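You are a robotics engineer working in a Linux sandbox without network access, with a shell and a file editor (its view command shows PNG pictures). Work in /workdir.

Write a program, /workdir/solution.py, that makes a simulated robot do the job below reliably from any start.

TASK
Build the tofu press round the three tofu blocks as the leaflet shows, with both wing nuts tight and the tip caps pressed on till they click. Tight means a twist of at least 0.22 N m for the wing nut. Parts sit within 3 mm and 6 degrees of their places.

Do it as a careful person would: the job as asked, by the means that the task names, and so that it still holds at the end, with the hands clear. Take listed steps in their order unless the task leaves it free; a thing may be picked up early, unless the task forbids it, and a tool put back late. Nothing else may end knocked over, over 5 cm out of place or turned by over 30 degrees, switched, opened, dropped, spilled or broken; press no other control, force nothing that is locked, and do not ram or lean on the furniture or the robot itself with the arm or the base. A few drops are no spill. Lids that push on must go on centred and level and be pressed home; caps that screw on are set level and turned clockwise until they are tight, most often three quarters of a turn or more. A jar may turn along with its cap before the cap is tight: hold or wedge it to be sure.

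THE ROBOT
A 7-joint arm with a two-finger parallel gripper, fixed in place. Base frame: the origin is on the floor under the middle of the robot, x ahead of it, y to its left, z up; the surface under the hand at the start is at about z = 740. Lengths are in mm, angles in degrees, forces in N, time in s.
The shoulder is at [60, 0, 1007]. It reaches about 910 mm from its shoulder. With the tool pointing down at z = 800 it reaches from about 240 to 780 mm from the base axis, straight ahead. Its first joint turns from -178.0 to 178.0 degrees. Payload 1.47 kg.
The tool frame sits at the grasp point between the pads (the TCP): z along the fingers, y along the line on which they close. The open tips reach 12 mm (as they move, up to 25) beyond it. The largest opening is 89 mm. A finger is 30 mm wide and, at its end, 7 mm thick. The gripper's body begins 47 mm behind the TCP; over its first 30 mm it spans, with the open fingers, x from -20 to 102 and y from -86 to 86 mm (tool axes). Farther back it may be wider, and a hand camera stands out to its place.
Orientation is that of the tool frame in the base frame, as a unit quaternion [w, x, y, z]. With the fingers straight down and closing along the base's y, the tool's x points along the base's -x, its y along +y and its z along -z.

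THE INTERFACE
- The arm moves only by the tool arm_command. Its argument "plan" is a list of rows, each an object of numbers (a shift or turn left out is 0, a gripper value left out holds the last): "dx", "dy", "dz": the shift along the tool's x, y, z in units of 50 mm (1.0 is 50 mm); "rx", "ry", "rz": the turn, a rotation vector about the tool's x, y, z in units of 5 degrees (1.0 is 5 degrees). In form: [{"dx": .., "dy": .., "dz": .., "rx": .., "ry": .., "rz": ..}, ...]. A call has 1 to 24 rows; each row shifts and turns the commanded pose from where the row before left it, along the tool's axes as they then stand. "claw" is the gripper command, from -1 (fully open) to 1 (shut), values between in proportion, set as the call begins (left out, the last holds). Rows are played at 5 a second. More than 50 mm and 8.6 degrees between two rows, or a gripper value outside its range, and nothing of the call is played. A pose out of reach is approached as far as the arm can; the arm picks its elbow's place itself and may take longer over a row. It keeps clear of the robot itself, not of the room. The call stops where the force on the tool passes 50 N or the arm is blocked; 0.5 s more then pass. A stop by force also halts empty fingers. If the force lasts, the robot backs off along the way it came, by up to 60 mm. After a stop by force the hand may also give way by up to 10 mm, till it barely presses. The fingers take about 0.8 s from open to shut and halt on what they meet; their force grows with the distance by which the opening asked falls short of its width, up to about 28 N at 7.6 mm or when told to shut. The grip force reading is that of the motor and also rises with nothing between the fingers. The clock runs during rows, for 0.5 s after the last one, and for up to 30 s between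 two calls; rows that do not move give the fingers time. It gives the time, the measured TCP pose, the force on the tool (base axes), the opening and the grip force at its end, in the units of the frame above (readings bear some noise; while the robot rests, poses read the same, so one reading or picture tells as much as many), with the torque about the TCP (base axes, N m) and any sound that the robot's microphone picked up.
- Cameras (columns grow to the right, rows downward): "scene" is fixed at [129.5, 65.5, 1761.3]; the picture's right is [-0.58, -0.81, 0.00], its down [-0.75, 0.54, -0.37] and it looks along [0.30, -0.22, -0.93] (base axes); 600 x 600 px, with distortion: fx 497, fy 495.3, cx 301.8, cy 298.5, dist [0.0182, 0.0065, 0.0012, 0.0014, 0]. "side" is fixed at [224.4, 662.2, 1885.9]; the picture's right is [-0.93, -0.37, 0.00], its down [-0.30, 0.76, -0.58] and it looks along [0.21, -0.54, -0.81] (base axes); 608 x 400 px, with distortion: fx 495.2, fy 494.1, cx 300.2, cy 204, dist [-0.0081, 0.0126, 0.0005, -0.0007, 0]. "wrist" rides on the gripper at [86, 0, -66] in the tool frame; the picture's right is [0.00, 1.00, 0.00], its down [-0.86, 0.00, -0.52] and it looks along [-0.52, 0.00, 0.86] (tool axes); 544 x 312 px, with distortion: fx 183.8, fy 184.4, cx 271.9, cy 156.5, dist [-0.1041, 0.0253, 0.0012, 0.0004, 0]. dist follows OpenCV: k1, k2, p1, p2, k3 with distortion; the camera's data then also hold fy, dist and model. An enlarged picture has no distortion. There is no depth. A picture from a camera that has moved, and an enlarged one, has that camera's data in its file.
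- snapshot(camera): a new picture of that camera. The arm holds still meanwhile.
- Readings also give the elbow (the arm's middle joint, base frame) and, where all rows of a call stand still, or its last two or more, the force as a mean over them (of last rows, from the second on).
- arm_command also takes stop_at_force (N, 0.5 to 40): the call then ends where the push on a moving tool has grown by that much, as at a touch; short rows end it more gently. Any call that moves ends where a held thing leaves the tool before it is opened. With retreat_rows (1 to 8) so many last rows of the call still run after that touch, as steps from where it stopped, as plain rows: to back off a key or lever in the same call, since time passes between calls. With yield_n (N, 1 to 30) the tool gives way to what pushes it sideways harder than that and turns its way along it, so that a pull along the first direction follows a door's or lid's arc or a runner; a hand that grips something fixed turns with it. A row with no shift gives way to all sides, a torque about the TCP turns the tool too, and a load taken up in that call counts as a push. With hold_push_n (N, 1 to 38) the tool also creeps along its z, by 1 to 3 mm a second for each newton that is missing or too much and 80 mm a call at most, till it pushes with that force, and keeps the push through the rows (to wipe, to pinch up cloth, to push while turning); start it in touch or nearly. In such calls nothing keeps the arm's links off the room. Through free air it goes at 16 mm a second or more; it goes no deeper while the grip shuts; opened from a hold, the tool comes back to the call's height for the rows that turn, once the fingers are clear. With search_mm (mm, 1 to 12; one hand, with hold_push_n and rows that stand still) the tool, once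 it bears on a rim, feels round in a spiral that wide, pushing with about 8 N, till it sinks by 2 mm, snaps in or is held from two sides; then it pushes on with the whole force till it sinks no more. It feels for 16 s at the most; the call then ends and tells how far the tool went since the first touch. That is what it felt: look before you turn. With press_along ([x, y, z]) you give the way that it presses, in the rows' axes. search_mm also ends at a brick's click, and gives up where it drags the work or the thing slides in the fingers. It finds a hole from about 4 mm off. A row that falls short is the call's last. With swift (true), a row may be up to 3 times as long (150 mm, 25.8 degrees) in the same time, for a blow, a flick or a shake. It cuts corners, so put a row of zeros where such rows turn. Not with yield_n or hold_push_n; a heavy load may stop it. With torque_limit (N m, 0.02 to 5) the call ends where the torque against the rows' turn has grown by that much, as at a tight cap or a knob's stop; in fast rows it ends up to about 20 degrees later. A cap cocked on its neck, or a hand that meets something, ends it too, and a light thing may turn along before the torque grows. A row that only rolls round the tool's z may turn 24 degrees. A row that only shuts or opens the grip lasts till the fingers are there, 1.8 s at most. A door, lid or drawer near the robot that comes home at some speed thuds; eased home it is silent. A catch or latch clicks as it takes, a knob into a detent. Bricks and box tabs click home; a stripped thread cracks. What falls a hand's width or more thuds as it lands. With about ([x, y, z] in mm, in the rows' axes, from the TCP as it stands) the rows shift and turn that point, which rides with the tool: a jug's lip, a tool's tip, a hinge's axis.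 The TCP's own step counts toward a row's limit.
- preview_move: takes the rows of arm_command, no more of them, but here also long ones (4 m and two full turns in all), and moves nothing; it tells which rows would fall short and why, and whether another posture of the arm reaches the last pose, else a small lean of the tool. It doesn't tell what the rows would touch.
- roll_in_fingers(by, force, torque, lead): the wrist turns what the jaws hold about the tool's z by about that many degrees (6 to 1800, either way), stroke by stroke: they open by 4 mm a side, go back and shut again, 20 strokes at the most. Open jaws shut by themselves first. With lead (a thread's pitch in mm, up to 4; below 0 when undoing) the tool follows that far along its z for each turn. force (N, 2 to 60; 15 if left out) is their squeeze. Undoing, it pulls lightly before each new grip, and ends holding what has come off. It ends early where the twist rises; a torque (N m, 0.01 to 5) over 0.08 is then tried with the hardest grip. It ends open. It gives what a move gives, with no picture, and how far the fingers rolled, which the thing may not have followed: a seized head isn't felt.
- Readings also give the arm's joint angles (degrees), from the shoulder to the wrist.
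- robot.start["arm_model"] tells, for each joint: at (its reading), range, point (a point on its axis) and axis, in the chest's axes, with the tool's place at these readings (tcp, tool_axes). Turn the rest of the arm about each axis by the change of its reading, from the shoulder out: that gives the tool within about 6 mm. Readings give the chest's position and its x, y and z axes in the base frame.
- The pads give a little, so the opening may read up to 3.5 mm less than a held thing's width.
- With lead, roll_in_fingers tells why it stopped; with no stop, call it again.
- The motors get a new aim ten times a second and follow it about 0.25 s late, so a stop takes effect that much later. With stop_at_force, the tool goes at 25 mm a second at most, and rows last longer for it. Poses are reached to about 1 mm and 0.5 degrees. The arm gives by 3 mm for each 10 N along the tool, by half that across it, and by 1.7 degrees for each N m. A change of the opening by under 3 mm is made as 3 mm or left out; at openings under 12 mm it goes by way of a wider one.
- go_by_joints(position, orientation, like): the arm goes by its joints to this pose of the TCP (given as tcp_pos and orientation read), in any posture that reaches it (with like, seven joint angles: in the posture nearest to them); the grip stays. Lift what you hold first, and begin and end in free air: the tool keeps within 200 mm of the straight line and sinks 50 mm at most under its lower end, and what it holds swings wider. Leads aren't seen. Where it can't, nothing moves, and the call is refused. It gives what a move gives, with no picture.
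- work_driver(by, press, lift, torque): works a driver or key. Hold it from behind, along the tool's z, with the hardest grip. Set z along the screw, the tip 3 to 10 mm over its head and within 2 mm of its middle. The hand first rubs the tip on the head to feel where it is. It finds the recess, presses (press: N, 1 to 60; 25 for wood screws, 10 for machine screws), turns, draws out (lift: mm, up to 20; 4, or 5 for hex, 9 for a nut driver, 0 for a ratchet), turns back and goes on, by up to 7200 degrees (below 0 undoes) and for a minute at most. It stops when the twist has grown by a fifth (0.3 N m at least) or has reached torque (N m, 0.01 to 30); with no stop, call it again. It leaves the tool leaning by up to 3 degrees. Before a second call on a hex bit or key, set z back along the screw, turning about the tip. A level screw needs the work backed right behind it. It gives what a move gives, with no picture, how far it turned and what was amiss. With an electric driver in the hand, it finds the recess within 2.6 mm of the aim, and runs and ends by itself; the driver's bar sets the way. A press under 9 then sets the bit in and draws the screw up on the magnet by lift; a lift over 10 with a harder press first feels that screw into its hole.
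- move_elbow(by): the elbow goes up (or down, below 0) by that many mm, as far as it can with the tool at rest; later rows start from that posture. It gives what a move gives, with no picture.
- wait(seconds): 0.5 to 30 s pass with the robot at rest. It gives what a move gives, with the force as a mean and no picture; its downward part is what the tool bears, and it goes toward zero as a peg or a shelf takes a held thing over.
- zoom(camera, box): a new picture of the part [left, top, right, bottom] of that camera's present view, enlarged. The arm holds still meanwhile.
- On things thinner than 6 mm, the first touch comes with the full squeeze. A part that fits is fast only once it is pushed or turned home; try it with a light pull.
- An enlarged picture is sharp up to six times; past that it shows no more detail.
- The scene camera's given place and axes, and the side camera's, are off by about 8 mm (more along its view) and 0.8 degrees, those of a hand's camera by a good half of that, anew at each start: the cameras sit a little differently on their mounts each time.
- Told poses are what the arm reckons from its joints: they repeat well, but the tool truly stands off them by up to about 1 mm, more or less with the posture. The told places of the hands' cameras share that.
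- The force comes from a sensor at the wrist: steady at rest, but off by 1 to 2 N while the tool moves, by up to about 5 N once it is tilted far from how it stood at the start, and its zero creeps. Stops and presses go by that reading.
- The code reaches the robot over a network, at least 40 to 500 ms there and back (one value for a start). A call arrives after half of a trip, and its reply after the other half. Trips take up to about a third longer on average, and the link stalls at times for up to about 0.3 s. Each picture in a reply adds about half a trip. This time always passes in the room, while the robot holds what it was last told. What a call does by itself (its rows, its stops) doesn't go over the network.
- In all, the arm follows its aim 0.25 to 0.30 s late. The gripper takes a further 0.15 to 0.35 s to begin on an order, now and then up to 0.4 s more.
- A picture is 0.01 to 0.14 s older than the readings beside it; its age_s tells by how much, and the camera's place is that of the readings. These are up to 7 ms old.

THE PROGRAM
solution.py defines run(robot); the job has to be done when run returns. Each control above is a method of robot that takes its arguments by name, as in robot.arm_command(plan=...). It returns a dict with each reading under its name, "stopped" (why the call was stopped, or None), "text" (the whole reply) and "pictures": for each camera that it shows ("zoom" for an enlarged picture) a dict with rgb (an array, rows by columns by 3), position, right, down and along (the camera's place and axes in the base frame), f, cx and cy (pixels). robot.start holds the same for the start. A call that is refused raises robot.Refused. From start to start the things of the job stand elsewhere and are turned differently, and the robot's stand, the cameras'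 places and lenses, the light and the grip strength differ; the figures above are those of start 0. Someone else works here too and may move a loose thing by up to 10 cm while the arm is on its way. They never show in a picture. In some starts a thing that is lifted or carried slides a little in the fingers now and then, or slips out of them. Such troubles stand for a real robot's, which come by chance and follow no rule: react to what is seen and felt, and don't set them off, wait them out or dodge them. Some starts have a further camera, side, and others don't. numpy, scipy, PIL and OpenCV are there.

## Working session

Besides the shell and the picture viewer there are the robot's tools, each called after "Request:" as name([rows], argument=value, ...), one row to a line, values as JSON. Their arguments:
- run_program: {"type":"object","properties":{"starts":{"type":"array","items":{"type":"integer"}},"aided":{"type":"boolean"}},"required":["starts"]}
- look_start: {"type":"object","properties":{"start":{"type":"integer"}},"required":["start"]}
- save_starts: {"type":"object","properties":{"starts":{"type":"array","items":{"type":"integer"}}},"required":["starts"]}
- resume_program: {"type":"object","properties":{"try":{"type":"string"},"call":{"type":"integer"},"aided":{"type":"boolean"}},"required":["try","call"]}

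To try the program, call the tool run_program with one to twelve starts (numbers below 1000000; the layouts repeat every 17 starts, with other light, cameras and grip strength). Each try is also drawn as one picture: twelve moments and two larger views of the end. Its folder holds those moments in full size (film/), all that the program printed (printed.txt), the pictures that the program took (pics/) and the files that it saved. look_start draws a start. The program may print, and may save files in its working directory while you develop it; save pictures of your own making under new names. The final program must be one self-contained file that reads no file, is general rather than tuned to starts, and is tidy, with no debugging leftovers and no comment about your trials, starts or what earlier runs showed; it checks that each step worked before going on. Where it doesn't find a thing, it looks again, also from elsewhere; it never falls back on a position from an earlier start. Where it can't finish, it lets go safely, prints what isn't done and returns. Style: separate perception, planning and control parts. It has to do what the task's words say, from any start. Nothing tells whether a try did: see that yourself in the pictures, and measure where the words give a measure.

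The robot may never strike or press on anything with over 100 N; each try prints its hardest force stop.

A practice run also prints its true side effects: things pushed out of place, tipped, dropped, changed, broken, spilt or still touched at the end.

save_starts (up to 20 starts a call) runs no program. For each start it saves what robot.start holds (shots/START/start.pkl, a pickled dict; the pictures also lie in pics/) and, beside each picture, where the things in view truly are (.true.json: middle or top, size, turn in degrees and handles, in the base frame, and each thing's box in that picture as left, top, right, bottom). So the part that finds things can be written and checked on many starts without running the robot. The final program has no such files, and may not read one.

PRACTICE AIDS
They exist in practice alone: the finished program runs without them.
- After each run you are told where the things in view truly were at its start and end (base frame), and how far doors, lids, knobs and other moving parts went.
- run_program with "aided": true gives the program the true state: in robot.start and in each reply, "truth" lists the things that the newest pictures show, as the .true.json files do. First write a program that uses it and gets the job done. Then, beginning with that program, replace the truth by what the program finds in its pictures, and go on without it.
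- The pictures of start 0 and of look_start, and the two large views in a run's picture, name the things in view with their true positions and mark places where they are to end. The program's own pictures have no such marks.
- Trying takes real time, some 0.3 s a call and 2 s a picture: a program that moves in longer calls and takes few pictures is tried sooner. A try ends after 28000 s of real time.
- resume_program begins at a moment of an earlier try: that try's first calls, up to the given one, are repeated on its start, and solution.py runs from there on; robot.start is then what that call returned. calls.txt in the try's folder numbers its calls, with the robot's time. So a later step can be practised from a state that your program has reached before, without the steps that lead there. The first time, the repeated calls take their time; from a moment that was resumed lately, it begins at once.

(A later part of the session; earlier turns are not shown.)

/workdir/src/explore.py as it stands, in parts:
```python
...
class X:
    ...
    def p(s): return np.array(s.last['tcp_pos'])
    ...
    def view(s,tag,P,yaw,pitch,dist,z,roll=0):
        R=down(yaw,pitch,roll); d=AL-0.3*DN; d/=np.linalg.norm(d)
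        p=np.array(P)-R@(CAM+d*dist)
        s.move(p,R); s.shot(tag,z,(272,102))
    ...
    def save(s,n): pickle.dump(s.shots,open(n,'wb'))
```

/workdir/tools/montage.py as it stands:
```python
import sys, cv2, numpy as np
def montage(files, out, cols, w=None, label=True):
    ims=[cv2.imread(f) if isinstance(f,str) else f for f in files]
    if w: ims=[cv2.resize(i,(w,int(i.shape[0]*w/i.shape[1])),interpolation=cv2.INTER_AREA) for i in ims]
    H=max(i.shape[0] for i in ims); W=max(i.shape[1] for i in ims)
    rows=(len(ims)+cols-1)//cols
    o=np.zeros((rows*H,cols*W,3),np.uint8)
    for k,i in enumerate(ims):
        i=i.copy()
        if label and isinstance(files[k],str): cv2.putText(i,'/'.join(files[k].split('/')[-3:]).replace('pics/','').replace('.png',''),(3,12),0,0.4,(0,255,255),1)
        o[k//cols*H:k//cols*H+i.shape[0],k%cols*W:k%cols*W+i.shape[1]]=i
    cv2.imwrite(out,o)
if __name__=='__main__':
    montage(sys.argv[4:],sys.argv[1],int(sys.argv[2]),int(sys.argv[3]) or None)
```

View /tmp/m.png

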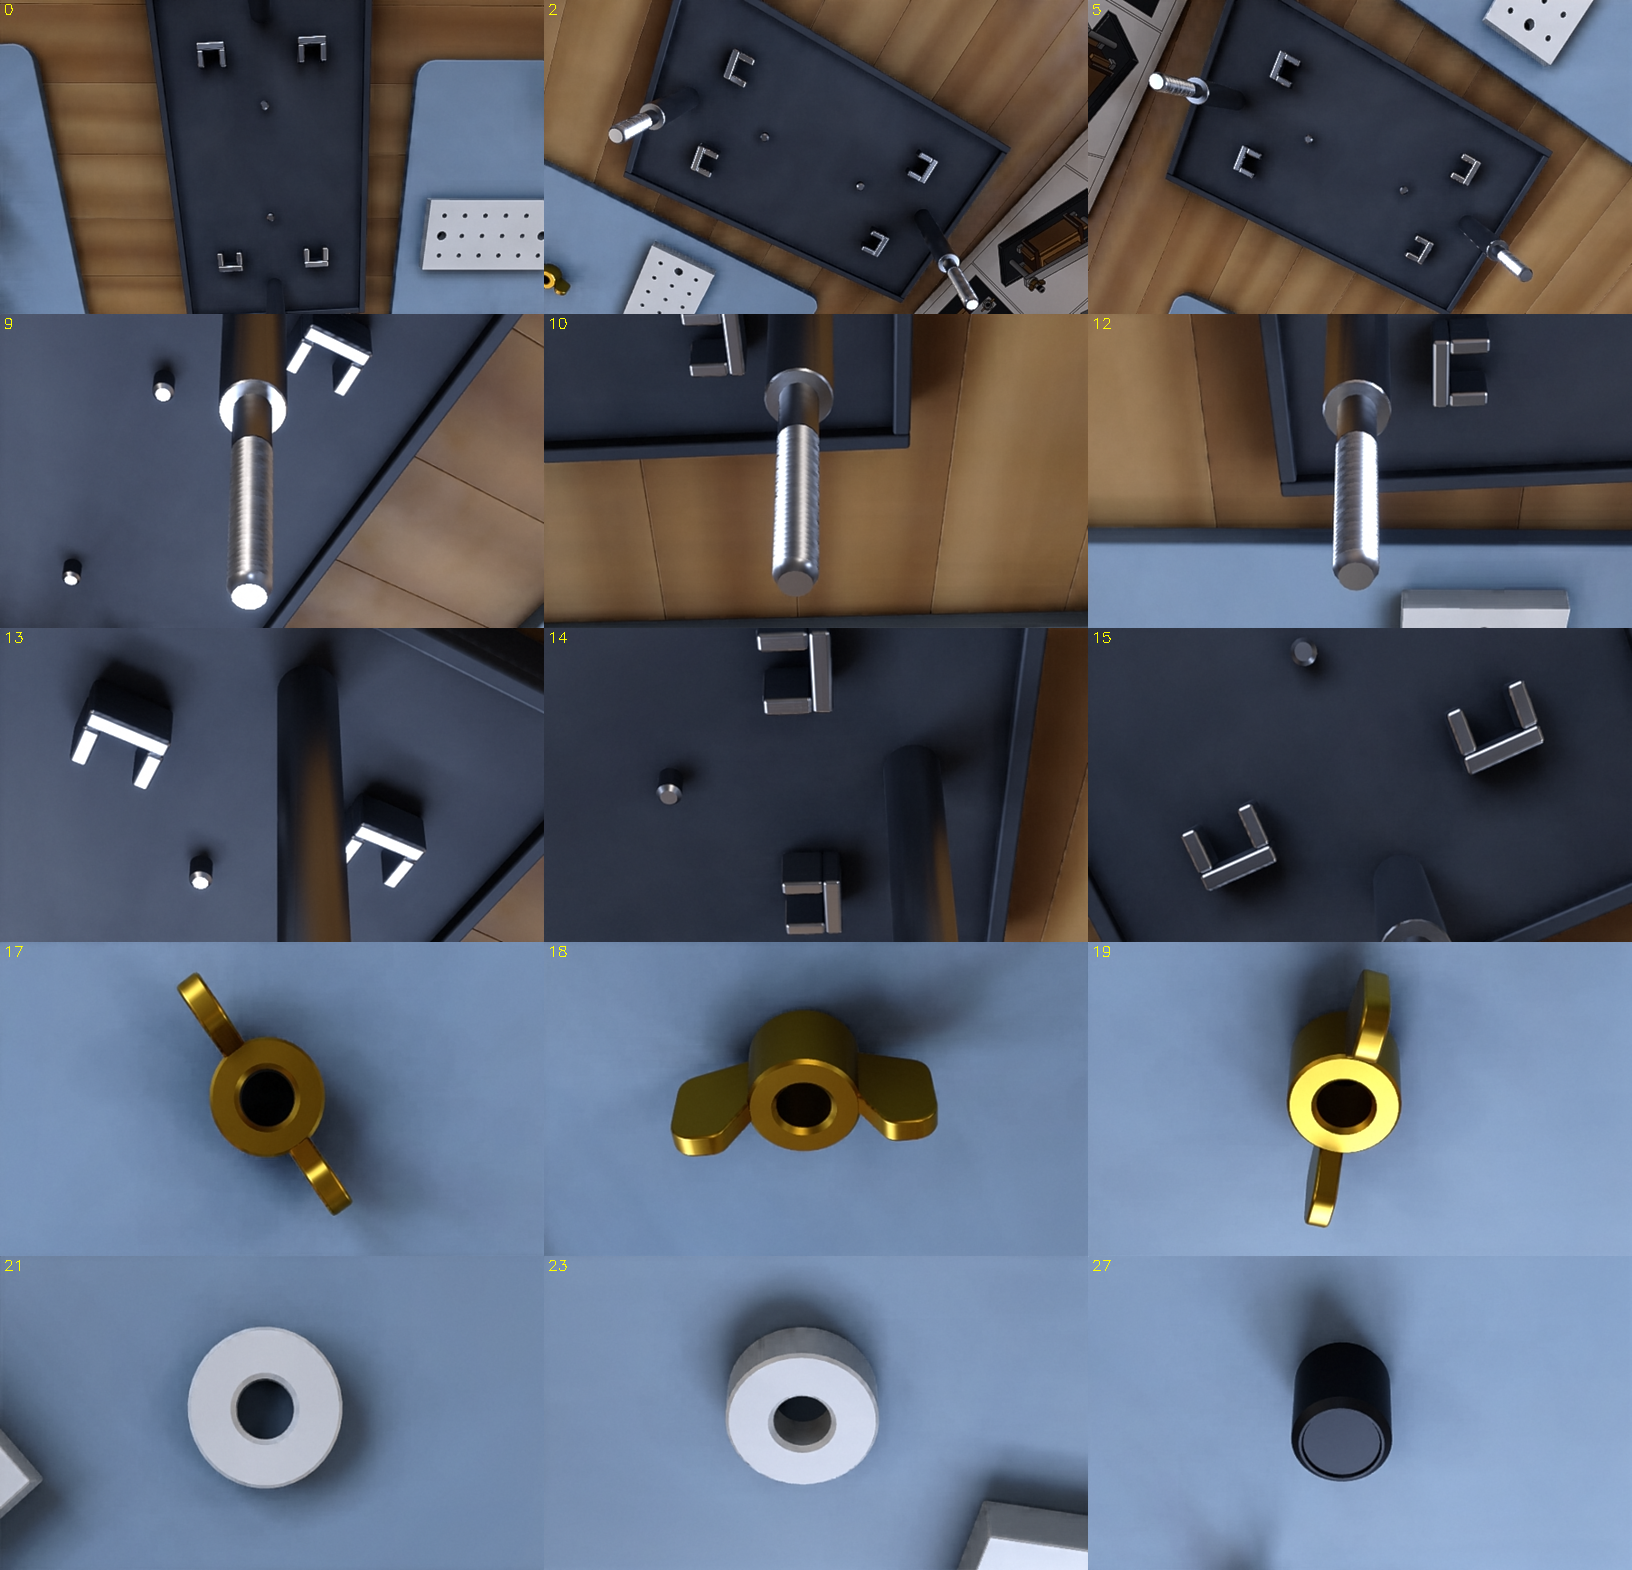

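View /tmp/m2.png

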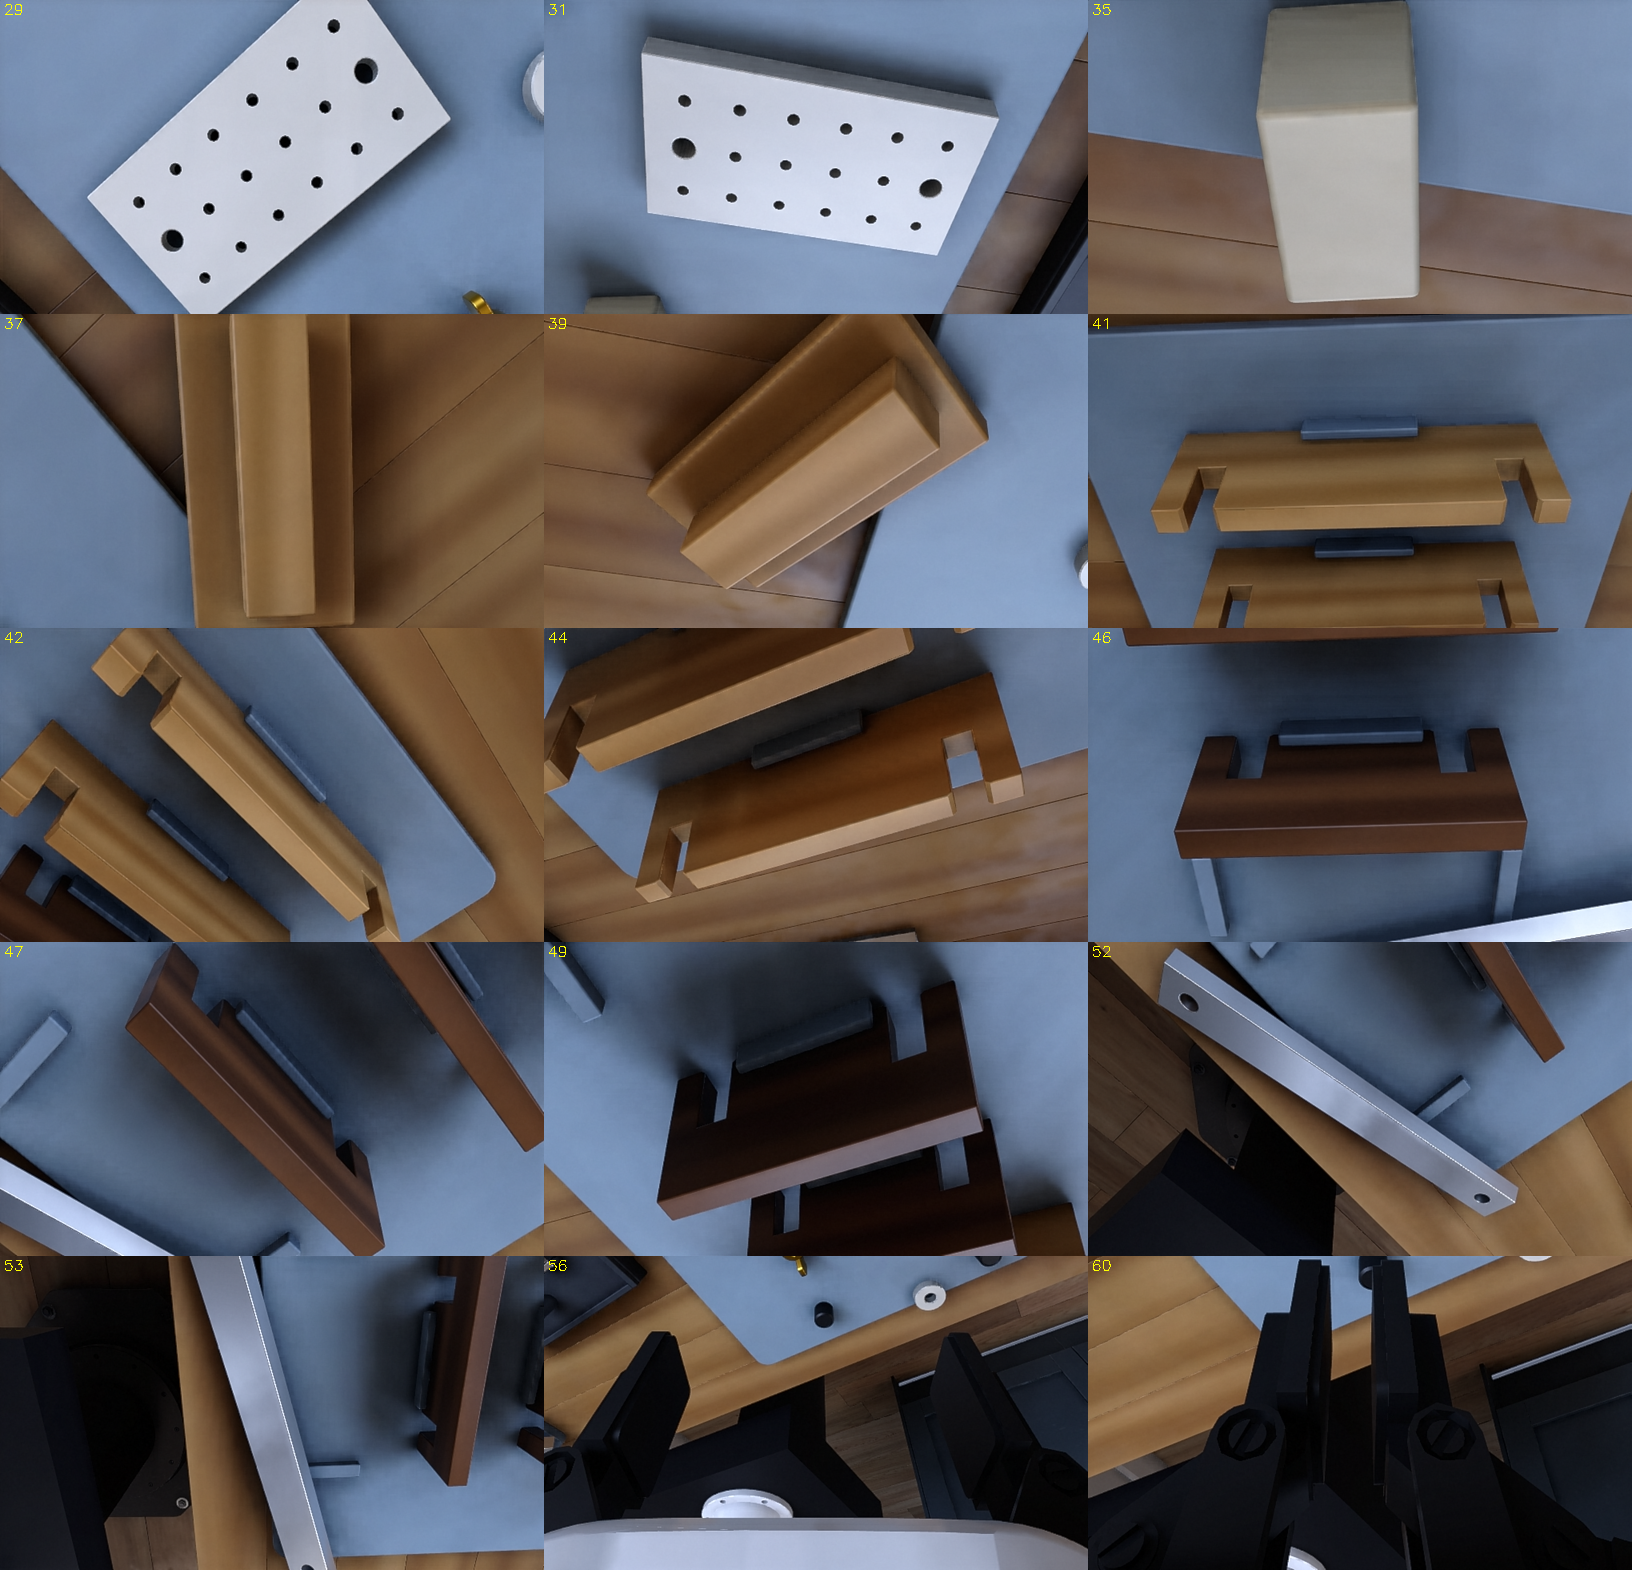

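```bash
cd /workdir
cat > src/a_geometry.py <<'EOF'
"""Builds the tofu press round the three tofu blocks, in the order of the leaflet.

The file has five parts: geometry and part models, perception, planning, control, and the job.
Lengths are in mm and angles in degrees. A pose is a 4 x 4 matrix in the robot's base frame.
"""
import itertools
from dataclasses import dataclass, field

import cv2
import numpy as np
from scipy.spatial.transform import Rotation

# ======================================================================================
# Geometry
# ======================================================================================

X, Y, Z = np.eye(3)


def unit(v):
    v = np.asarray(v, float)
    return v / np.maximum(np.linalg.norm(v, axis=-1, keepdims=True), 1e-12)


def wrap(angle, period=360.0):
    return (angle + period / 2) % period - period / 2


def turn(axis, angle):
    """The rotation matrix for a turn about an axis."""
    return cv2.Rodrigues(unit(axis) * np.radians(angle))[0]


def turn_vector(rotation):
    """The rotation vector of a matrix, in degrees."""
    return np.degrees(Rotation.from_matrix(rotation[:3, :3]).as_rotvec())


def turn_between(a, b):
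    """The least rotation that takes direction a to direction b."""
    return turn(np.cross(a, b), angle_between(a, b))


def angle_between(a, b):
    return float(np.degrees(np.arccos(np.clip(unit(a) @ unit(b), -1, 1))))


def heading(v):
    return float(np.degrees(np.arctan2(v[1], v[0])))


def pose(position=(0, 0, 0), rotation=None):
    result = np.eye(4)
    result[:3, 3] = position
    if rotation is not None:
        result[:3, :3] = rotation
    return result


def inverse(frame):
    return pose(-frame[:3, :3].T @ frame[:3, 3], frame[:3, :3].T)


def apply(frame, points):
    return np.asarray(points, float) @ frame[:3, :3].T + frame[:3, 3]


def shifted(frame, shift):
    return pose(frame[:3, 3] + shift, frame[:3, :3])


def nudged(frame, step):
    """A pose shifted by step[:3] and turned about its own origin by step[3:] (radians)."""
    return pose(frame[:3, 3] + step[:3], cv2.Rodrigues(np.array(step[3:6], float))[0] @ frame[:3, :3])


def gap(a, b):
    """How far two poses lie apart: (mm, degrees)."""
    return (float(np.linalg.norm(a[:3, 3] - b[:3, 3])),
            float(np.linalg.norm(turn_vector(a[:3, :3].T @ b[:3, :3]))))


def grid(*axes):
    return np.stack(np.meshgrid(*axes, indexing="ij"), -1).reshape(-1, len(axes)).astype(float)


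def spaced(low, high, step):
    return np.linspace(low, high, max(2, int(np.ceil((high - low) / step)) + 1))


class Shape:
    """A rigid shape: convex solids, and sample points on the edges that a camera can see.

    An edge sample is a row: point, tangent, the normals of its two faces, the radius by which the
    edge is rounded, its side (+1 or -1 on the outline of a cylinder, else 0) and its weight.
    """

    def __init__(self, spacing):
        self.spacing = spacing
        self.edges = np.zeros((0, 15))
        self.solids = []
        self.corners = np.zeros((0, 3))

    def _add(self, points, tangent, first, second, radius=0.0, side=0.0, weight=1.0):
        rows = np.zeros((len(points), 15))
        rows[:, 0:3], rows[:, 3:6], rows[:, 6:9], rows[:, 9:12] = points, tangent, first, second
        rows[:, 12:] = radius, side, weight
        self.edges = np.vstack([self.edges, rows])

    def _along(self, a, b):
        count = max(1, int(round(np.linalg.norm(b - a) / self.spacing)))
        return a + np.outer((np.arange(count) + 0.5) / count, b - a)

    def _solid(self, normals, corners):
        normals = np.asarray(normals, float)
        self.solids.append((normals, (corners @ normals.T).max(0)))
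        self.corners = np.vstack([self.corners, corners])

    def line(self, a, b, first, second, radius=0.0, weight=1.0):
        a, b = np.asarray(a, float), np.asarray(b, float)
        inset = radius * (first + second) / (1 + first @ second)
        self._add(self._along(a, b) - inset, unit(b - a), first, second, radius, 0, weight)
        return self

    def ring(self, centre, radius, facing, rounding=0.0, hole=False, weight=1.0):
        """A circular edge about z, on a face that looks up (facing 1) or down (-1)."""
        count = max(8, 2 * int(np.pi * radius / min(self.spacing, 2.0)))
        angles = 2 * np.pi * (np.arange(count) + 0.5) / count
        out = np.stack([np.cos(angles), np.sin(angles), 0 * angles], 1)
        points = np.asarray(centre) + (radius - rounding) * out - rounding * facing * Z
        self._add(points, np.cross(Z, out), facing * Z, facing * Z if hole else out, rounding, 0, weight)
        return self

    def rod(self, x, y, radius, low, high, weight=1.0):
        """An upright cylinder, without the rings at its ends."""
        for side in (-1, 1):
            axis = self._along(np.array([x, y, low + 0.5]), np.array([x, y, high - 0.5]))
            self._add(axis, Z, X, X, radius, side, weight)
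        out = np.array([turn(Z, a)[:, 0] for a in range(0, 360, 30)])
        corners = np.vstack([radius * out @ turn(Z, 15) + [x, y, z] for z in (low, high)])
        self._solid(np.vstack([out, Z, -Z]), corners)
        return self

    def block(self, low, high):
        """A box that is solid but shows no edges of its own."""
        self._solid(np.vstack([np.eye(3), -np.eye(3)]), grid(*zip(low, high)))
        return self

    def slab(self, outline, low, high, rounding=0.0, weight=1.0, solid=False, skip=()):
        """An outline in x and z (anticlockwise), drawn out along y from low to high."""
        points = np.array([[x, 0, z] for x, z in outline], float)
        sides = unit(np.roll(points, -1, 0) - points)
        normals = np.cross(Y, sides)
        for i, (a, b) in enumerate(zip(points, np.roll(points, -1, 0))):
            if i in skip:
                continue
            self.line(a + low * Y, b + low * Y, normals[i], -Y, rounding, weight)
            self.line(a + high * Y, b + high * Y, normals[i], Y, rounding, weight)
            if sides[i] @ normals[i - 1] < -0.9:
                self.line(a + low * Y, a + high * Y, normals[i - 1], normals[i], rounding, weight)
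        if solid:
            self._solid(np.vstack([normals, Y, -Y]), np.vstack([points + low * Y, points + high * Y]))
        return self

    def box(self, a, b, rounding=0.0, weight=1.0):
        (x0, y0, z0), (x1, y1, z1) = np.minimum(a, b), np.maximum(a, b)
        self.slab([(x0, z0), (x1, z0), (x1, z1), (x0, z1)], y0, y1, rounding, weight)
        return self.block((x0, y0, z0), (x1, y1, z1))

    def distance(self, points):
        """About how far points (in the shape's frame) lie outside it; below 0 inside."""
        return np.min([(points @ normals.T - offsets).max(-1) for normals, offsets in self.solids], 0)

    def hides(self, eye, points, grow=-0.35):
        """Which points the shape hides from the eye (all in the shape's frame)."""
        hidden = np.zeros(len(points), bool)
        for normals, offsets in self.solids:
            rate = (eye - points) @ normals.T
            rate[np.abs(rate) < 1e-9] = 1e-9
            meet = (offsets + grow - points @ normals.T) / rate
            enter = np.where(rate < 0, meet, 0).max(1)
            leave = np.where(rate > 0, meet, 1).min(1)
            hidden |= np.maximum(enter, 0) < np.minimum(leave, 1)
        return hidden

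    def seen_from(self, eye):
        """The visible edge samples: points, tangents, outward directions, weights, and which are outline."""
        e = self.edges
        point, tangent, first, second, side = e[:, 0:3], e[:, 3:6], e[:, 6:9], e[:, 9:12], e[:, 13]
        sight = unit(eye - point)
        a, b = (first * sight).sum(1), (second * sight).sum(1)
        across = unit(np.cross(tangent, sight))
        middle = unit(first + second)
        across *= np.where(side != 0, side, np.where((across * middle).sum(1) < 0, -1, 1))[:, None]
        outline = (side != 0) | (np.minimum(a, b) < 0.0)
        point = point + e[:, 12:13] * np.where(outline[:, None], across, middle)
        seen = ((side != 0) | (np.maximum(a, b) > 0.06)) & (np.abs((tangent * sight).sum(1)) < 0.96)
        seen[seen] = ~self.hides(eye, point[seen])
        weight = e[:, 14] * np.linalg.norm(np.cross(tangent, sight), axis=1)
        weight *= np.where(outline | ((first * second).sum(1) > 0.99), 1.0, 0.35)
        return point[seen], tangent[seen], across[seen], weight[seen], outline[seen]
EOF
cat > tools/measure.py <<'EOF'
import sys,pickle; sys.path[:0]=['/workdir/src','/workdir/tools']
from a_geometry import *
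from montage import montage
from scipy.optimize import least_squares
S=pickle.load(open('/workdir/data/geo0.pkl','rb'))
def told(p):
    R=np.array([p['right'],p['down'],p['along']]).T; u,_,v=np.linalg.svd(R); return pose(p['position'],u@v)
M=np.array([inverse(pose(s['p'],s['R']))@told(s['pic']) for s in S])
if __name__=='__main__':
    print(M.mean(0).round(4)); print(M.std(0).round(4))
    # feature based hand-eye for a first guess
    sift=cv2.SIFT_create(contrastThreshold=0.015); F=[sift.detectAndCompute(cv2.cvtColor(s['pic']['rgb'],cv2.COLOR_RGB2GRAY),None) for s in S[:56]]
    A=[];B=[];I=[];J=[]
    def ray(i,pt): p=S[i]['pic']; return unit([(pt[0]-p['cx'])/p['f'],(pt[1]-p['cy'])/p['f'],1])
    for i in range(56):
        for j in range(i):
            if len(F[i][0])<3 or len(F[j][0])<3: continue
            for m,n in cv2.BFMatcher().knnMatch(F[i][1],F[j][1],k=2):
                if m.distance<0.7*n.distance: A.append(ray(i,F[i][0][m.queryIdx].pt));B.append(ray(j,F[j][0][m.trainIdx].pt));I.append(i);J.append(j)
    A,B,I,J=map(np.array,(A,B,I,J)); C=np.array([told(s['pic']) for s in S])
    def res(x,k):
        c=C@nudged(np.eye(4),x); a=np.einsum('nij,nj->ni',c[I[k],:3,:3],A[k]); b=np.einsum('nij,nj->ni',c[J[k],:3,:3],B[k])
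        return (unit(np.cross(a,b))*(c[I[k],:3,3]-c[J[k],:3,3])).sum(1)
    x=np.zeros(6); al=np.arange(len(I))
    for th in (15,6,3,1.5):
        k=al[abs(res(x,al))<th]; x=least_squares(res,x,args=(k,),loss='cauchy',f_scale=th/4,x_scale=[1,1,1,.003,.003,.003]).x
        print(len(k),x[:3].round(2),np.degrees(x[3:]).round(3),np.median(abs(res(x,k))))
    np.save('/workdir/data/he0.npy',x)
EOF
python3 tools/measure.py
```

```text
[[-7.00000e-04 -8.55900e-01 -5.17100e-01  8.65838e+01]
 [ 1.00000e+00 -5.00000e-04 -5.00000e-04 -1.30000e-02]
 [ 2.00000e-04 -5.17100e-01  8.55900e-01 -6.65542e+01]
 [ 0.00000e+00  0.00000e+00  0.00000e+00  1.00000e+00]]
[[2.200e-03 7.000e-04 1.200e-03 7.200e-01]
 [0.000e+00 1.900e-03 1.900e-03 6.623e-01]
 [1.600e-03 1.200e-03 7.000e-04 3.125e-01]
 [0.000e+00 0.000e+00 0.000e+00 0.000e+00]]
1343 [ 0.29  2.12 -0.91] [ 0.199  0.314 -0.262] 1.752193263704143
991 [ 0.75  3.6  -6.28] [ 0.173  0.247 -0.196] 0.7796587202616072
802 [ 1.14  3.78 -7.33] [ 0.145  0.164 -0.122] 0.49431053159273397
648 [ 1.54  3.65 -7.82] [ 0.092  0.103 -0.154] 0.349025045498162
```

```bash
cd /workdir && cat > src/c_fit.py <<'EOF'
from b_parts import *  # BUILD-DROP

# ======================================================================================
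# Perception: pictures, and fitting a shape to their edges
# ======================================================================================


class View:
    """A pinhole picture from the wrist camera, with the pose of the tool that took it."""

    def __init__(self, rgb, focal, centre, tool, mount, opening):
        self.rgb, self.focal, self.centre = rgb, float(focal), np.asarray(centre, float)
        self.tool, self.mount, self.opening = tool, mount, opening
        self.screens = [(gripper_shape(opening), tool)]
        self.tone = cv2.GaussianBlur(np.sqrt(rgb.astype(np.float32) + 6.0) * 16.0, (0, 0), 0.8)
        self.cache = {}

    @property
    def camera(self):
        return self.tool @ self.mount

    def project(self, points):
        """Pixels and depths of points in the base frame."""
        camera = self.camera
        local = (np.asarray(points, float) - camera[:3, 3]) @ camera[:3, :3]
        depth = np.maximum(local[..., 2], 1.0)
        return self.focal * local[..., :2] / depth[..., None] + self.centre, depth

    def rays(self, pixels):
        flat = (np.asarray(pixels, float) - self.centre) / self.focal
        return unit(np.concatenate([flat, np.ones(flat.shape[:-1] + (1,))], -1)) @ self.camera[:3, :3].T

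    def on_level(self, pixels, height):
        """Where the rays of these pixels meet a level plane."""
        eye, rays = self.camera[:3, 3], self.rays(pixels)
        return eye + rays * ((height - eye[2]) / np.minimum(rays[..., 2:], -1e-3))

    def contains(self, pixels, margin=2):
        rows, columns = self.rgb.shape[:2]
        return ((pixels >= margin) & (pixels < [columns - 1 - margin, rows - 1 - margin])).all(-1)

    def shows(self, points):
        """Which points lie in the picture and behind none of the known screens."""
        shown = self.contains(self.project(points)[0])
        for shape, frame in self.screens:
            back = inverse(frame)
            shown[shown] = ~shape.hides(apply(back, self.camera[:3, 3]), apply(back, points[shown]))
        return shown


def sample(image, pixels):
    """An image's values at pixels of any array shape."""
    flat = pixels.reshape(-1, 2).astype(np.float32)
    padded = np.zeros((len(flat) // 1024 + 1, 1024, 2), np.float32)
    padded.reshape(-1, 2)[:len(flat)] = flat
    values = cv2.remap(image, padded, None, cv2.INTER_LINEAR, borderMode=cv2.BORDER_REPLICATE)
    return values.reshape((-1,) + image.shape[2:])[:len(flat)].reshape(pixels.shape[:-1] + image.shape[2:])


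class EdgeMatch:
    """The visible edge samples of a placed shape in one view, each with the picture's edge near it."""

    HALF_CONTRAST = 4.0

    def __init__(self, shape, frame, view, reach):
        camera = view.camera
        local, tangent, out, weight, outline = shape.seen_from(apply(inverse(frame), camera[:3, 3]))
        shown = view.shows(apply(frame, local))
        self.share = weight[shown].sum() / max(weight.sum(), 1e-6)
        self.points, self.weight, self.outline = apply(frame, local[shown]), weight[shown], outline[shown]
        self.pixels, depth = view.project(self.points)
        self.scale = depth / view.focal
        along = unit(view.project(self.points + 0.1 * tangent[shown] @ frame[:3, :3].T)[0] - self.pixels)
        outward = view.project(self.points + 0.1 * out[shown] @ frame[:3, :3].T)[0] - self.pixels
        self.normals = along[:, ::-1] * [1, -1]
        self.normals *= np.where((self.normals * outward).sum(1) < 0, -1, 1)[:, None]
        slant = -(self.normals * (self.pixels - view.centre)).sum(1) / view.focal
        self.slopes = np.column_stack([self.normals, slant]) @ camera[:3, :3].T
        self.offsets = self.support = np.zeros(len(self.points))
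        if len(self.points):
            self._search(view, along, max(reach / np.median(self.scale), 1.5))

    def _search(self, view, along, reach):
        """Finds for each sample the clearest edge within reach (pixels) across it."""
        steps = np.arange(-int(reach * 1.5) - 3, int(reach * 1.5) + 4)
        line = self.pixels[:, None] + steps[:, None] * self.normals[:, None]
        profile = sum(sample(view.tone, line + shift * along[:, None]) for shift in (-1.5, 0, 1.5)) / 3
        slope = np.linalg.norm(profile[:, 2:] - profile[:, :-2], axis=2) / (2 * np.sqrt(3))
        before, here, after = slope[:, :-2], slope[:, 1:-1], slope[:, 2:]
        place = steps[2:-2] + np.clip((after - before) / (2 * (2 * here - before - after) + 1e-6), -0.5, 0.5)
        clear = np.maximum(here - 0.8, 0)
        merit = (here >= before) * (here > after) * np.exp(-0.5 * (place / reach) ** 2)
        best = np.argmax(merit * clear / (clear + 3 * self.HALF_CONTRAST), 1)
        pick = np.arange(len(best)), best
        self.offsets = place[pick] * self.scale
        self.support = (merit * clear / (clear + self.HALF_CONTRAST))[pick]

    def trust(self, spread):
        """Robust weights of the samples, given how far (mm) they may still be off."""
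        spread = np.maximum(spread, 0.7 * self.scale)
        return self.weight * self.support / (1 + (self.offsets / spread) ** 2) / spread ** 2

    def jacobian(self, pivot):
        """How the samples move across their edges as the shape shifts and turns about a pivot."""
        return np.hstack([self.slopes, np.cross(self.points - pivot, self.slopes)])


def stiffness(shift, tilt, rotation=None):
    """The weight matrix of a prior: standard deviations in mm and degrees along a frame's axes."""
    spread = np.concatenate([np.broadcast_to(shift, 3), np.radians(np.broadcast_to(tilt, 3))])
    axes = np.kron(np.eye(2), np.eye(3) if rotation is None else rotation)
    return axes @ np.diag(1 / spread ** 2) @ axes.T


@dataclass
class Fit:
    """A pose with how well the pictures' edges and colours bear it out (0 to 1)."""

    frame: np.ndarray
    edges: float
    matches: list = field(default_factory=list, repr=False)
    colour: float = 1.0

    @property
    def score(self):
        return self.edges * self.colour


def fit_shape(shape, frame, views, reaches=(3, 2, 1.2, 0.8, 0.5, 0.4), prior=None, play=0.08):
    """Moves a shape till its edges lie on those of the views.

    The prior is a pose and its stiffness. Each view may shift a little (play), as the arm's own
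    idea of its pose is not exact.
    """
    anchor, hold = prior or (frame, stiffness(10, 15))
    count = len(views)
    shifts = np.zeros((count, 3))
    for reach in reaches:
        matches = [EdgeMatch(shape, shifted(frame, s), view, reach) for s, view in zip(shifts, views)]
        jacobians = [match.jacobian(frame[:3, 3]) for match in matches]
        for spread in (reach, reach / 2, reach / 3):
            error = np.concatenate([anchor[:3, 3] - frame[:3, 3],
                                    cv2.Rodrigues(anchor[:3, :3] @ frame[:3, :3].T)[0].ravel()])
            matrix = np.diag(np.r_[np.zeros(6), np.full(3 * count, (play if count > 1 else 1e-3) ** -2)])
            matrix[:6, :6] = hold
            pull = matrix @ np.concatenate([error, -shifts.ravel()])
            for i, (match, jacobian) in enumerate(zip(matches, jacobians)):
                columns = np.r_[0:6, 6 + 3 * i:9 + 3 * i]
                rows = np.hstack([jacobian, match.slopes])
                weighted = rows.T * match.trust(spread)
                matrix[np.ix_(columns, columns)] += weighted @ rows
                pull[columns] += weighted @ match.offsets
            step = np.linalg.solve(matrix, pull)
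            frame, shifts = nudged(frame, step), shifts + step[6:].reshape(-1, 3)
            for match, jacobian, shift in zip(matches, jacobians, step[6:].reshape(-1, 3)):
                match.offsets = match.offsets - jacobian @ step[:6] - match.slopes @ shift
    matches = [EdgeMatch(shape, shifted(frame, s), view, 0.4) for s, view in zip(shifts, views)]
    weight = sum(match.weight.sum() for match in matches)
    return Fit(frame, float(sum(match.weight @ match.support for match in matches) / (weight + 3)), matches)
EOF
cat > src/b_parts.py <<'EOF'
from a_geometry import *  # BUILD-DROP
def gripper_shape(w): return Shape(5)
SIGNS=list(itertools.product((-1,1),repeat=2))
DIM=dict(
 base=dict(L=125,W=75,floor=12,rim=18,rw=4.5,px=100,pr=7,sh=96,tr=4,top=150,tipr=2.6,pin=40,pinr=3,pint=20,pintr=2,cx=76,cb=4,cy=34.5,ci=6,ct=3.5,cl=10,ch=26),
 plate=dict(L=52,W=28,H=5,hx=40,hr=3.5,sr=1.75,dx=16,dy=16),
 tofu=dict(L=15.5,W=25,H=21,r=1.2),
 long=dict(L=75,T=5,H=30,a=53,b=64,d=0),
 short=dict(L=51,T=5,H=30,a=29,b=40,d=0),
 block=dict(L=52,W=28,H=16,m=-6,l=45,w=11),
 bar=dict(L=113,W=14,H=6,hx=100,hr=4.5),
 washer=dict(R=11.5,H=4,r=4.4,hz=3.2,rr=0.8),
 cap=dict(R=8,H=8,rr=1.5,r=6.2),
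 nut=dict(R=8.5,h=4,r=4,T=1.7,x0=8,z0=-8,x1=20,z1=-1,x2=20.5,z2=7,x3=19,z3=10,x4=14,z4=10,z5=3))
def make(kind,d):
    from types import SimpleNamespace as N; d=N(**d)
    if kind=='base':
        s=Shape(6.1)
        for k in (-1,1):
            s.box((-d.L,k*d.W,0),(d.L,k*(d.W-d.rw),d.rim),.4,.5).box((k*d.L,-d.W,0),(k*(d.L-d.rw),d.W,d.rim),.4,.5)
        s.block((-d.L,-d.W,0),(d.L,d.W,d.floor)); s.spacing=3.1
        for k in (-1,1):
            s.rod(k*d.px,0,d.pr,d.floor,d.sh,.5).ring((k*d.px,0,d.sh),d.pr,1,.3).rod(k*d.px,0,d.tr,d.sh,d.top-2).ring((k*d.px,0,d.top),d.tipr,1,hole=True).ring((k*d.px,0,d.floor),d.pr,-1)
            s.rod(k*d.pin,0,d.pinr,d.floor,d.pint-1).ring((k*d.pin,0,d.pint),d.pintr,1,hole=True)
        for i,j in SIGNS:
            s.box((i*d.cx,j*d.cy-d.ci-d.ct,d.floor),(i*(d.cx+d.cb),j*d.cy+d.ci+d.ct,d.ch),.4)
            for k in (-1,1): s.box((i*d.cx,j*d.cy+k*d.ci,d.floor),(i*(d.cx-d.cl),j*d.cy+k*(d.ci+d.ct),d.ch),.4)
        return s
    if kind=='plate':
        s=Shape(4.1).box((-d.L,-d.W,-d.H),(d.L,d.W,d.H),.3)
        for i in range(6):
            for j in (-1,0,1):
                if j==0 and i in (0,5): s.ring((np.sign(i-2)*d.hx,0,d.H),d.hr,1,hole=True)
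                else: s.ring(((i-2.5)*d.dx,j*d.dy,d.H),d.sr,1,hole=True)
        return s
    if kind=='tofu': return Shape(3.1).box((-d.L,-d.W,-d.H),(d.L,d.W,d.H),d.r)
    if kind in('long','short'):
        o=[(-d.L,-d.H),(d.L,-d.H),(d.L,d.H),(d.b,d.H),(d.b,d.d),(d.a,d.d),(d.a,d.H),(-d.a,d.H),(-d.a,d.d),(-d.b,d.d),(-d.b,d.H),(-d.L,d.H)]
        k=1 if kind=='long' else -1
        s=Shape(3.3).slab([(k*x,k*z) for x,z in o],-d.T,d.T,.4)
        for a,b,z in ((-d.L,d.L,d.d),(-d.L,-d.b,d.H),(d.b,d.L,d.H),(-d.a,d.a,d.H)): s.block((a,-d.T,min(-k*d.H,k*z)),(b,d.T,max(-k*d.H,k*z)))
        return s
    if kind=='block': return Shape(4.1).box((-d.L,-d.W,-d.H),(d.L,d.W,d.m),.5).box((-d.l,-d.w,d.m),(d.l,d.w,d.H),.5)
    if kind=='bar':
        s=Shape(4.1).box((-d.L,-d.W,-d.H),(d.L,d.W,d.H),.4)
        for k in (-1,1): s.ring((k*d.hx,0,d.H),d.hr,1,hole=True)
        return s
    if kind=='washer': return Shape(2).rod(0,0,d.R,-d.H,d.H-.9).ring((0,0,d.H),d.R,1,d.rr).ring((0,0,-d.H),d.R,-1,d.rr).ring((0,0,d.hz),d.r,1,hole=True)
    if kind=='cap': return Shape(2).rod(0,0,d.R,-d.H,d.H-1).ring((0,0,d.H),d.R,1,d.rr).ring((0,0,-d.H),d.R,-1,.5).ring((0,0,d.H),d.r,1,hole=True)
    if kind=='nut':
        s=Shape(1.9).rod(0,0,d.R,-10,d.h-.5).ring((0,0,d.h),d.R,1,.6).ring((0,0,-10),d.R,-1,.6).ring((0,0,d.h-.5),d.r,1,hole=True)
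        o=[(d.x0,d.z0),(d.x1,d.z1),(d.x2,d.z2),(d.x3,d.z3),(d.x4,d.z4),(d.x0,d.z5)]
        return s.slab(o,-d.T,d.T,.3,solid=True,skip=[5]).slab([(-x,z) for x,z in o[::-1]],-d.T,d.T,.3,solid=True,skip=[5])
EOF
cat > tools/measure2.py <<'EOF'
from measure import *
from c_fit import *
import a_geometry
he=np.load('/workdir/data/he0.npy')
mount=nudged(np.eye(4),he)
V=[View(s['pic']['rgb'],s['pic']['f'],(s['pic']['cx'],s['pic']['cy']),told(s['pic']),mount,s['w']) for s in S]
def P(x,y,z,yaw,R=np.eye(3)): return pose((x,y,z),turn(Z,yaw)@R)
OBJ=dict(base=(P(543,-77,740,3),range(0,17)),nut=(P(391,-278,760,176),range(17,21)),washer=(P(445,-342,754,0),range(21,25)),cap=(P(326,-268,758,0),range(25,29)),plate=(P(488,-255,755,-90),range(29,33)),tofu=(P(594,-314,771,104),range(33,37)),
 block=(P(422,-466,762,142,turn(Y,-7)),range(37,41)),long=(P(573,213,780,-88),range(41,46)),short=(P(393,206,780,-88),range(46,51)),bar=(P(300,175,760,107,turn(X,-29)),range(51,56)))
def draw(view,m,k=2):
    a=cv2.resize(np.clip(view.tone,0,255).astype(np.uint8)[:,:,::-1] if 0 else (255*(view.rgb[:,:,::-1]/255)**.7).astype(np.uint8),None,fx=k,fy=k,interpolation=cv2.INTER_CUBIC)
    for p,s in zip(m.pixels,m.support): cv2.circle(a,tuple(int(v) for v in np.round(((p+.5)*k-.5)*8)),8,(0,255,0) if s>.3 else (0,0,255),-1,cv2.LINE_AA,3)
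    return a
def dims(kind,free_mount=False,reaches=(3,2,2,1.5,1,1,.7,.5,.5,.4),fixed=()):
    global mount
    T,idx=OBJ[kind]; vs=[V[i] for i in idx]; d=dict(DIM[kind]); names=[n for n in d if n not in fixed]; d0=dict(d); sh=np.zeros((len(vs),3)); n=len(names)
    for reach in reaches:
        shape=make(kind,d); N=12+n+3*len(vs); H=np.zeros((N,N)); g=np.zeros(N)
        alt=[make(kind,{**d,k:d[k]+1e-6}) for k in names]
        for i,v in enumerate(vs):
            v.mount=mount; F=shifted(T,sh[i]); m=EdgeMatch(shape,F,v,reach); eye=apply(inverse(F),v.camera[:3,3]); p0=shape.seen_from(eye)[0]; k=v.shows(apply(F,p0))
            J=np.zeros((len(m.points),N)); J[:,:6]=m.jacobian(T[:3,3]); C=v.camera
            J[:,6:12]=-m.jacobian(C[:3,3])@np.kron(np.eye(2),v.tool[:3,:3])
            for j,a in enumerate(alt):
                p=a.seen_from(eye)[0]
                if p.shape==p0.shape: J[:,12+j]=(((p-p0)[k]/1e-6)@T[:3,:3].T*m.slopes).sum(1)
            J[:,12+n+3*i:15+n+3*i]=m.slopes; w=m.trust(reach/2); H+=(J.T*w)@J; g+=(J.T*w)@m.offsets
        pr=np.r_[np.full(6,1e-3),np.full(6,1e-3 if free_mount else 1e15),np.full(n,1/2**2),np.full(3*len(vs),1/.08**2)]
        if kind not in('bar','block'): pr[3:5]=1e12
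        g+=pr*np.r_[np.zeros(12),[d0[k]-d[k] for k in names],-sh.ravel()]
        x=np.linalg.solve(H+np.diag(pr),g); T=nudged(T,x); mount=nudged(mount,x[6:12]); sh+=x[12+n:].reshape(-1,3)
        for j,k in enumerate(names): d[k]+=x[12+j]
    print(kind,T[:3,3].round(2),round(heading(T[:3,0]),2),{k:round(float(v),2) for k,v in d.items()},'shift rms',sh.std(0).round(2))
    if free_mount: print(mount[:3,3].round(2),turn_vector(mount).round(3))
    return [draw(v,EdgeMatch(make(kind,d),shifted(T,s),v,.4),1.5) for s,v in zip(sh,vs)]
if __name__=='__main__':
    ims=dims('base',True); out=[ims[i] for i in (2,9,12,13)]
    for k in list(OBJ)[1:]: out.append(dims(k)[1 if k in('nut','bar') else 2 if k not in ('long','short') else 3])
    montage(out[:6],'/tmp/m.png',2); montage(out[6:],'/tmp/m2.png',3,600)
EOF
cd tools && time python3 measure2.py
```

```text
base [543.64 -77.97 741.62] 3.15 {'L': 124.96, 'W': 75.08, 'floor': 14.82, 'rim': 19.41, 'rw': 4.67, 'px': 98.17, 'pr': 6.81, 'sh': 98.57, 'tr': 3.81, 'top': 149.42, 'tipr': 3.12, 'pin': 39.97, 'pinr': 2.83, 'pint': 20.09, 'pintr': 2.58, 'cx': 75.66, 'cb': 4.57, 'cy': 34.08, 'ci': 5.5, 'ct': 3.85, 'cl': 10.38, 'ch': 26.32} shift rms [0.07 0.07 0.05]
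[ 2.    3.48 -6.85] [ 0.097  0.089 -0.208]
nut [ 391.45 -279.14  760.99] 175.82 {'R': 9.03, 'h': 2.57, 'r': 4.33, 'T': 1.89, 'x0': 8.54, 'z0': -7.96, 'x1': 19.8, 'z1': -3.77, 'x2': 20.77, 'z2': 7.33, 'x3': 18.63, 'z3': 9.52, 'x4': 13.4, 'z4': 9.92, 'z5': 2.63} shift rms [0.07 0.06 0.01]
washer [ 445.48 -343.23  754.87] -40.15 {'R': 12.04, 'H': 3.51, 'r': 4.5, 'hz': 3.23, 'rr': 0.09} shift rms [0.08 0.06 0.02]
cap [ 326.57 -269.19  758.1 ] -23.44 {'R': 7.81, 'H': 7.55, 'rr': -0.04, 'r': 7.82} shift rms [0.05 0.02 0.03]
plate [ 488.52 -256.14  756.13] -90.08 {'L': 52.02, 'W': 27.99, 'H': 4.97, 'hx': 40.02, 'hr': 3.51, 'sr': 1.69, 'dx': 16.02, 'dy': 16.03} shift rms [0.09 0.16 0.06]
tofu [ 594.55 -315.1   772.12] 103.73 {'L': 15.41, 'W': 24.98, 'H': 20.81, 'r': 1.57} shift rms [0.05 0.04 0.01]
block [ 422.56 -467.36  763.72] 142.37 {'L': 51.87, 'W': 28.01, 'H': 15.62, 'm': -4.93, 'l': 44.85, 'w': 10.89} shift rms [0.1  0.08 0.03]
long [574.03 211.72 780.69] -87.86 {'L': 74.92, 'T': 5.02, 'H': 29.88, 'a': 52.46, 'b': 63.63, 'd': -0.71} shift rms [0.05 0.01 0.01]
short [393.94 204.76 780.15] -87.9 {'L': 51.07, 'T': 4.93, 'H': 29.93, 'a': 28.54, 'b': 39.75, 'd': -0.11} shift rms [0.05 0.05 0.01]
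bar [300.75 174.78 759.77] 106.52 {'L': 113.1, 'W': 14.19, 'H': 6.01, 'hx': 98.14, 'hr': 4.71} shift rms [0.05 0.02 0.03]
real	0m24.255s
user	0m38.509s
sys	0m0.591s
```

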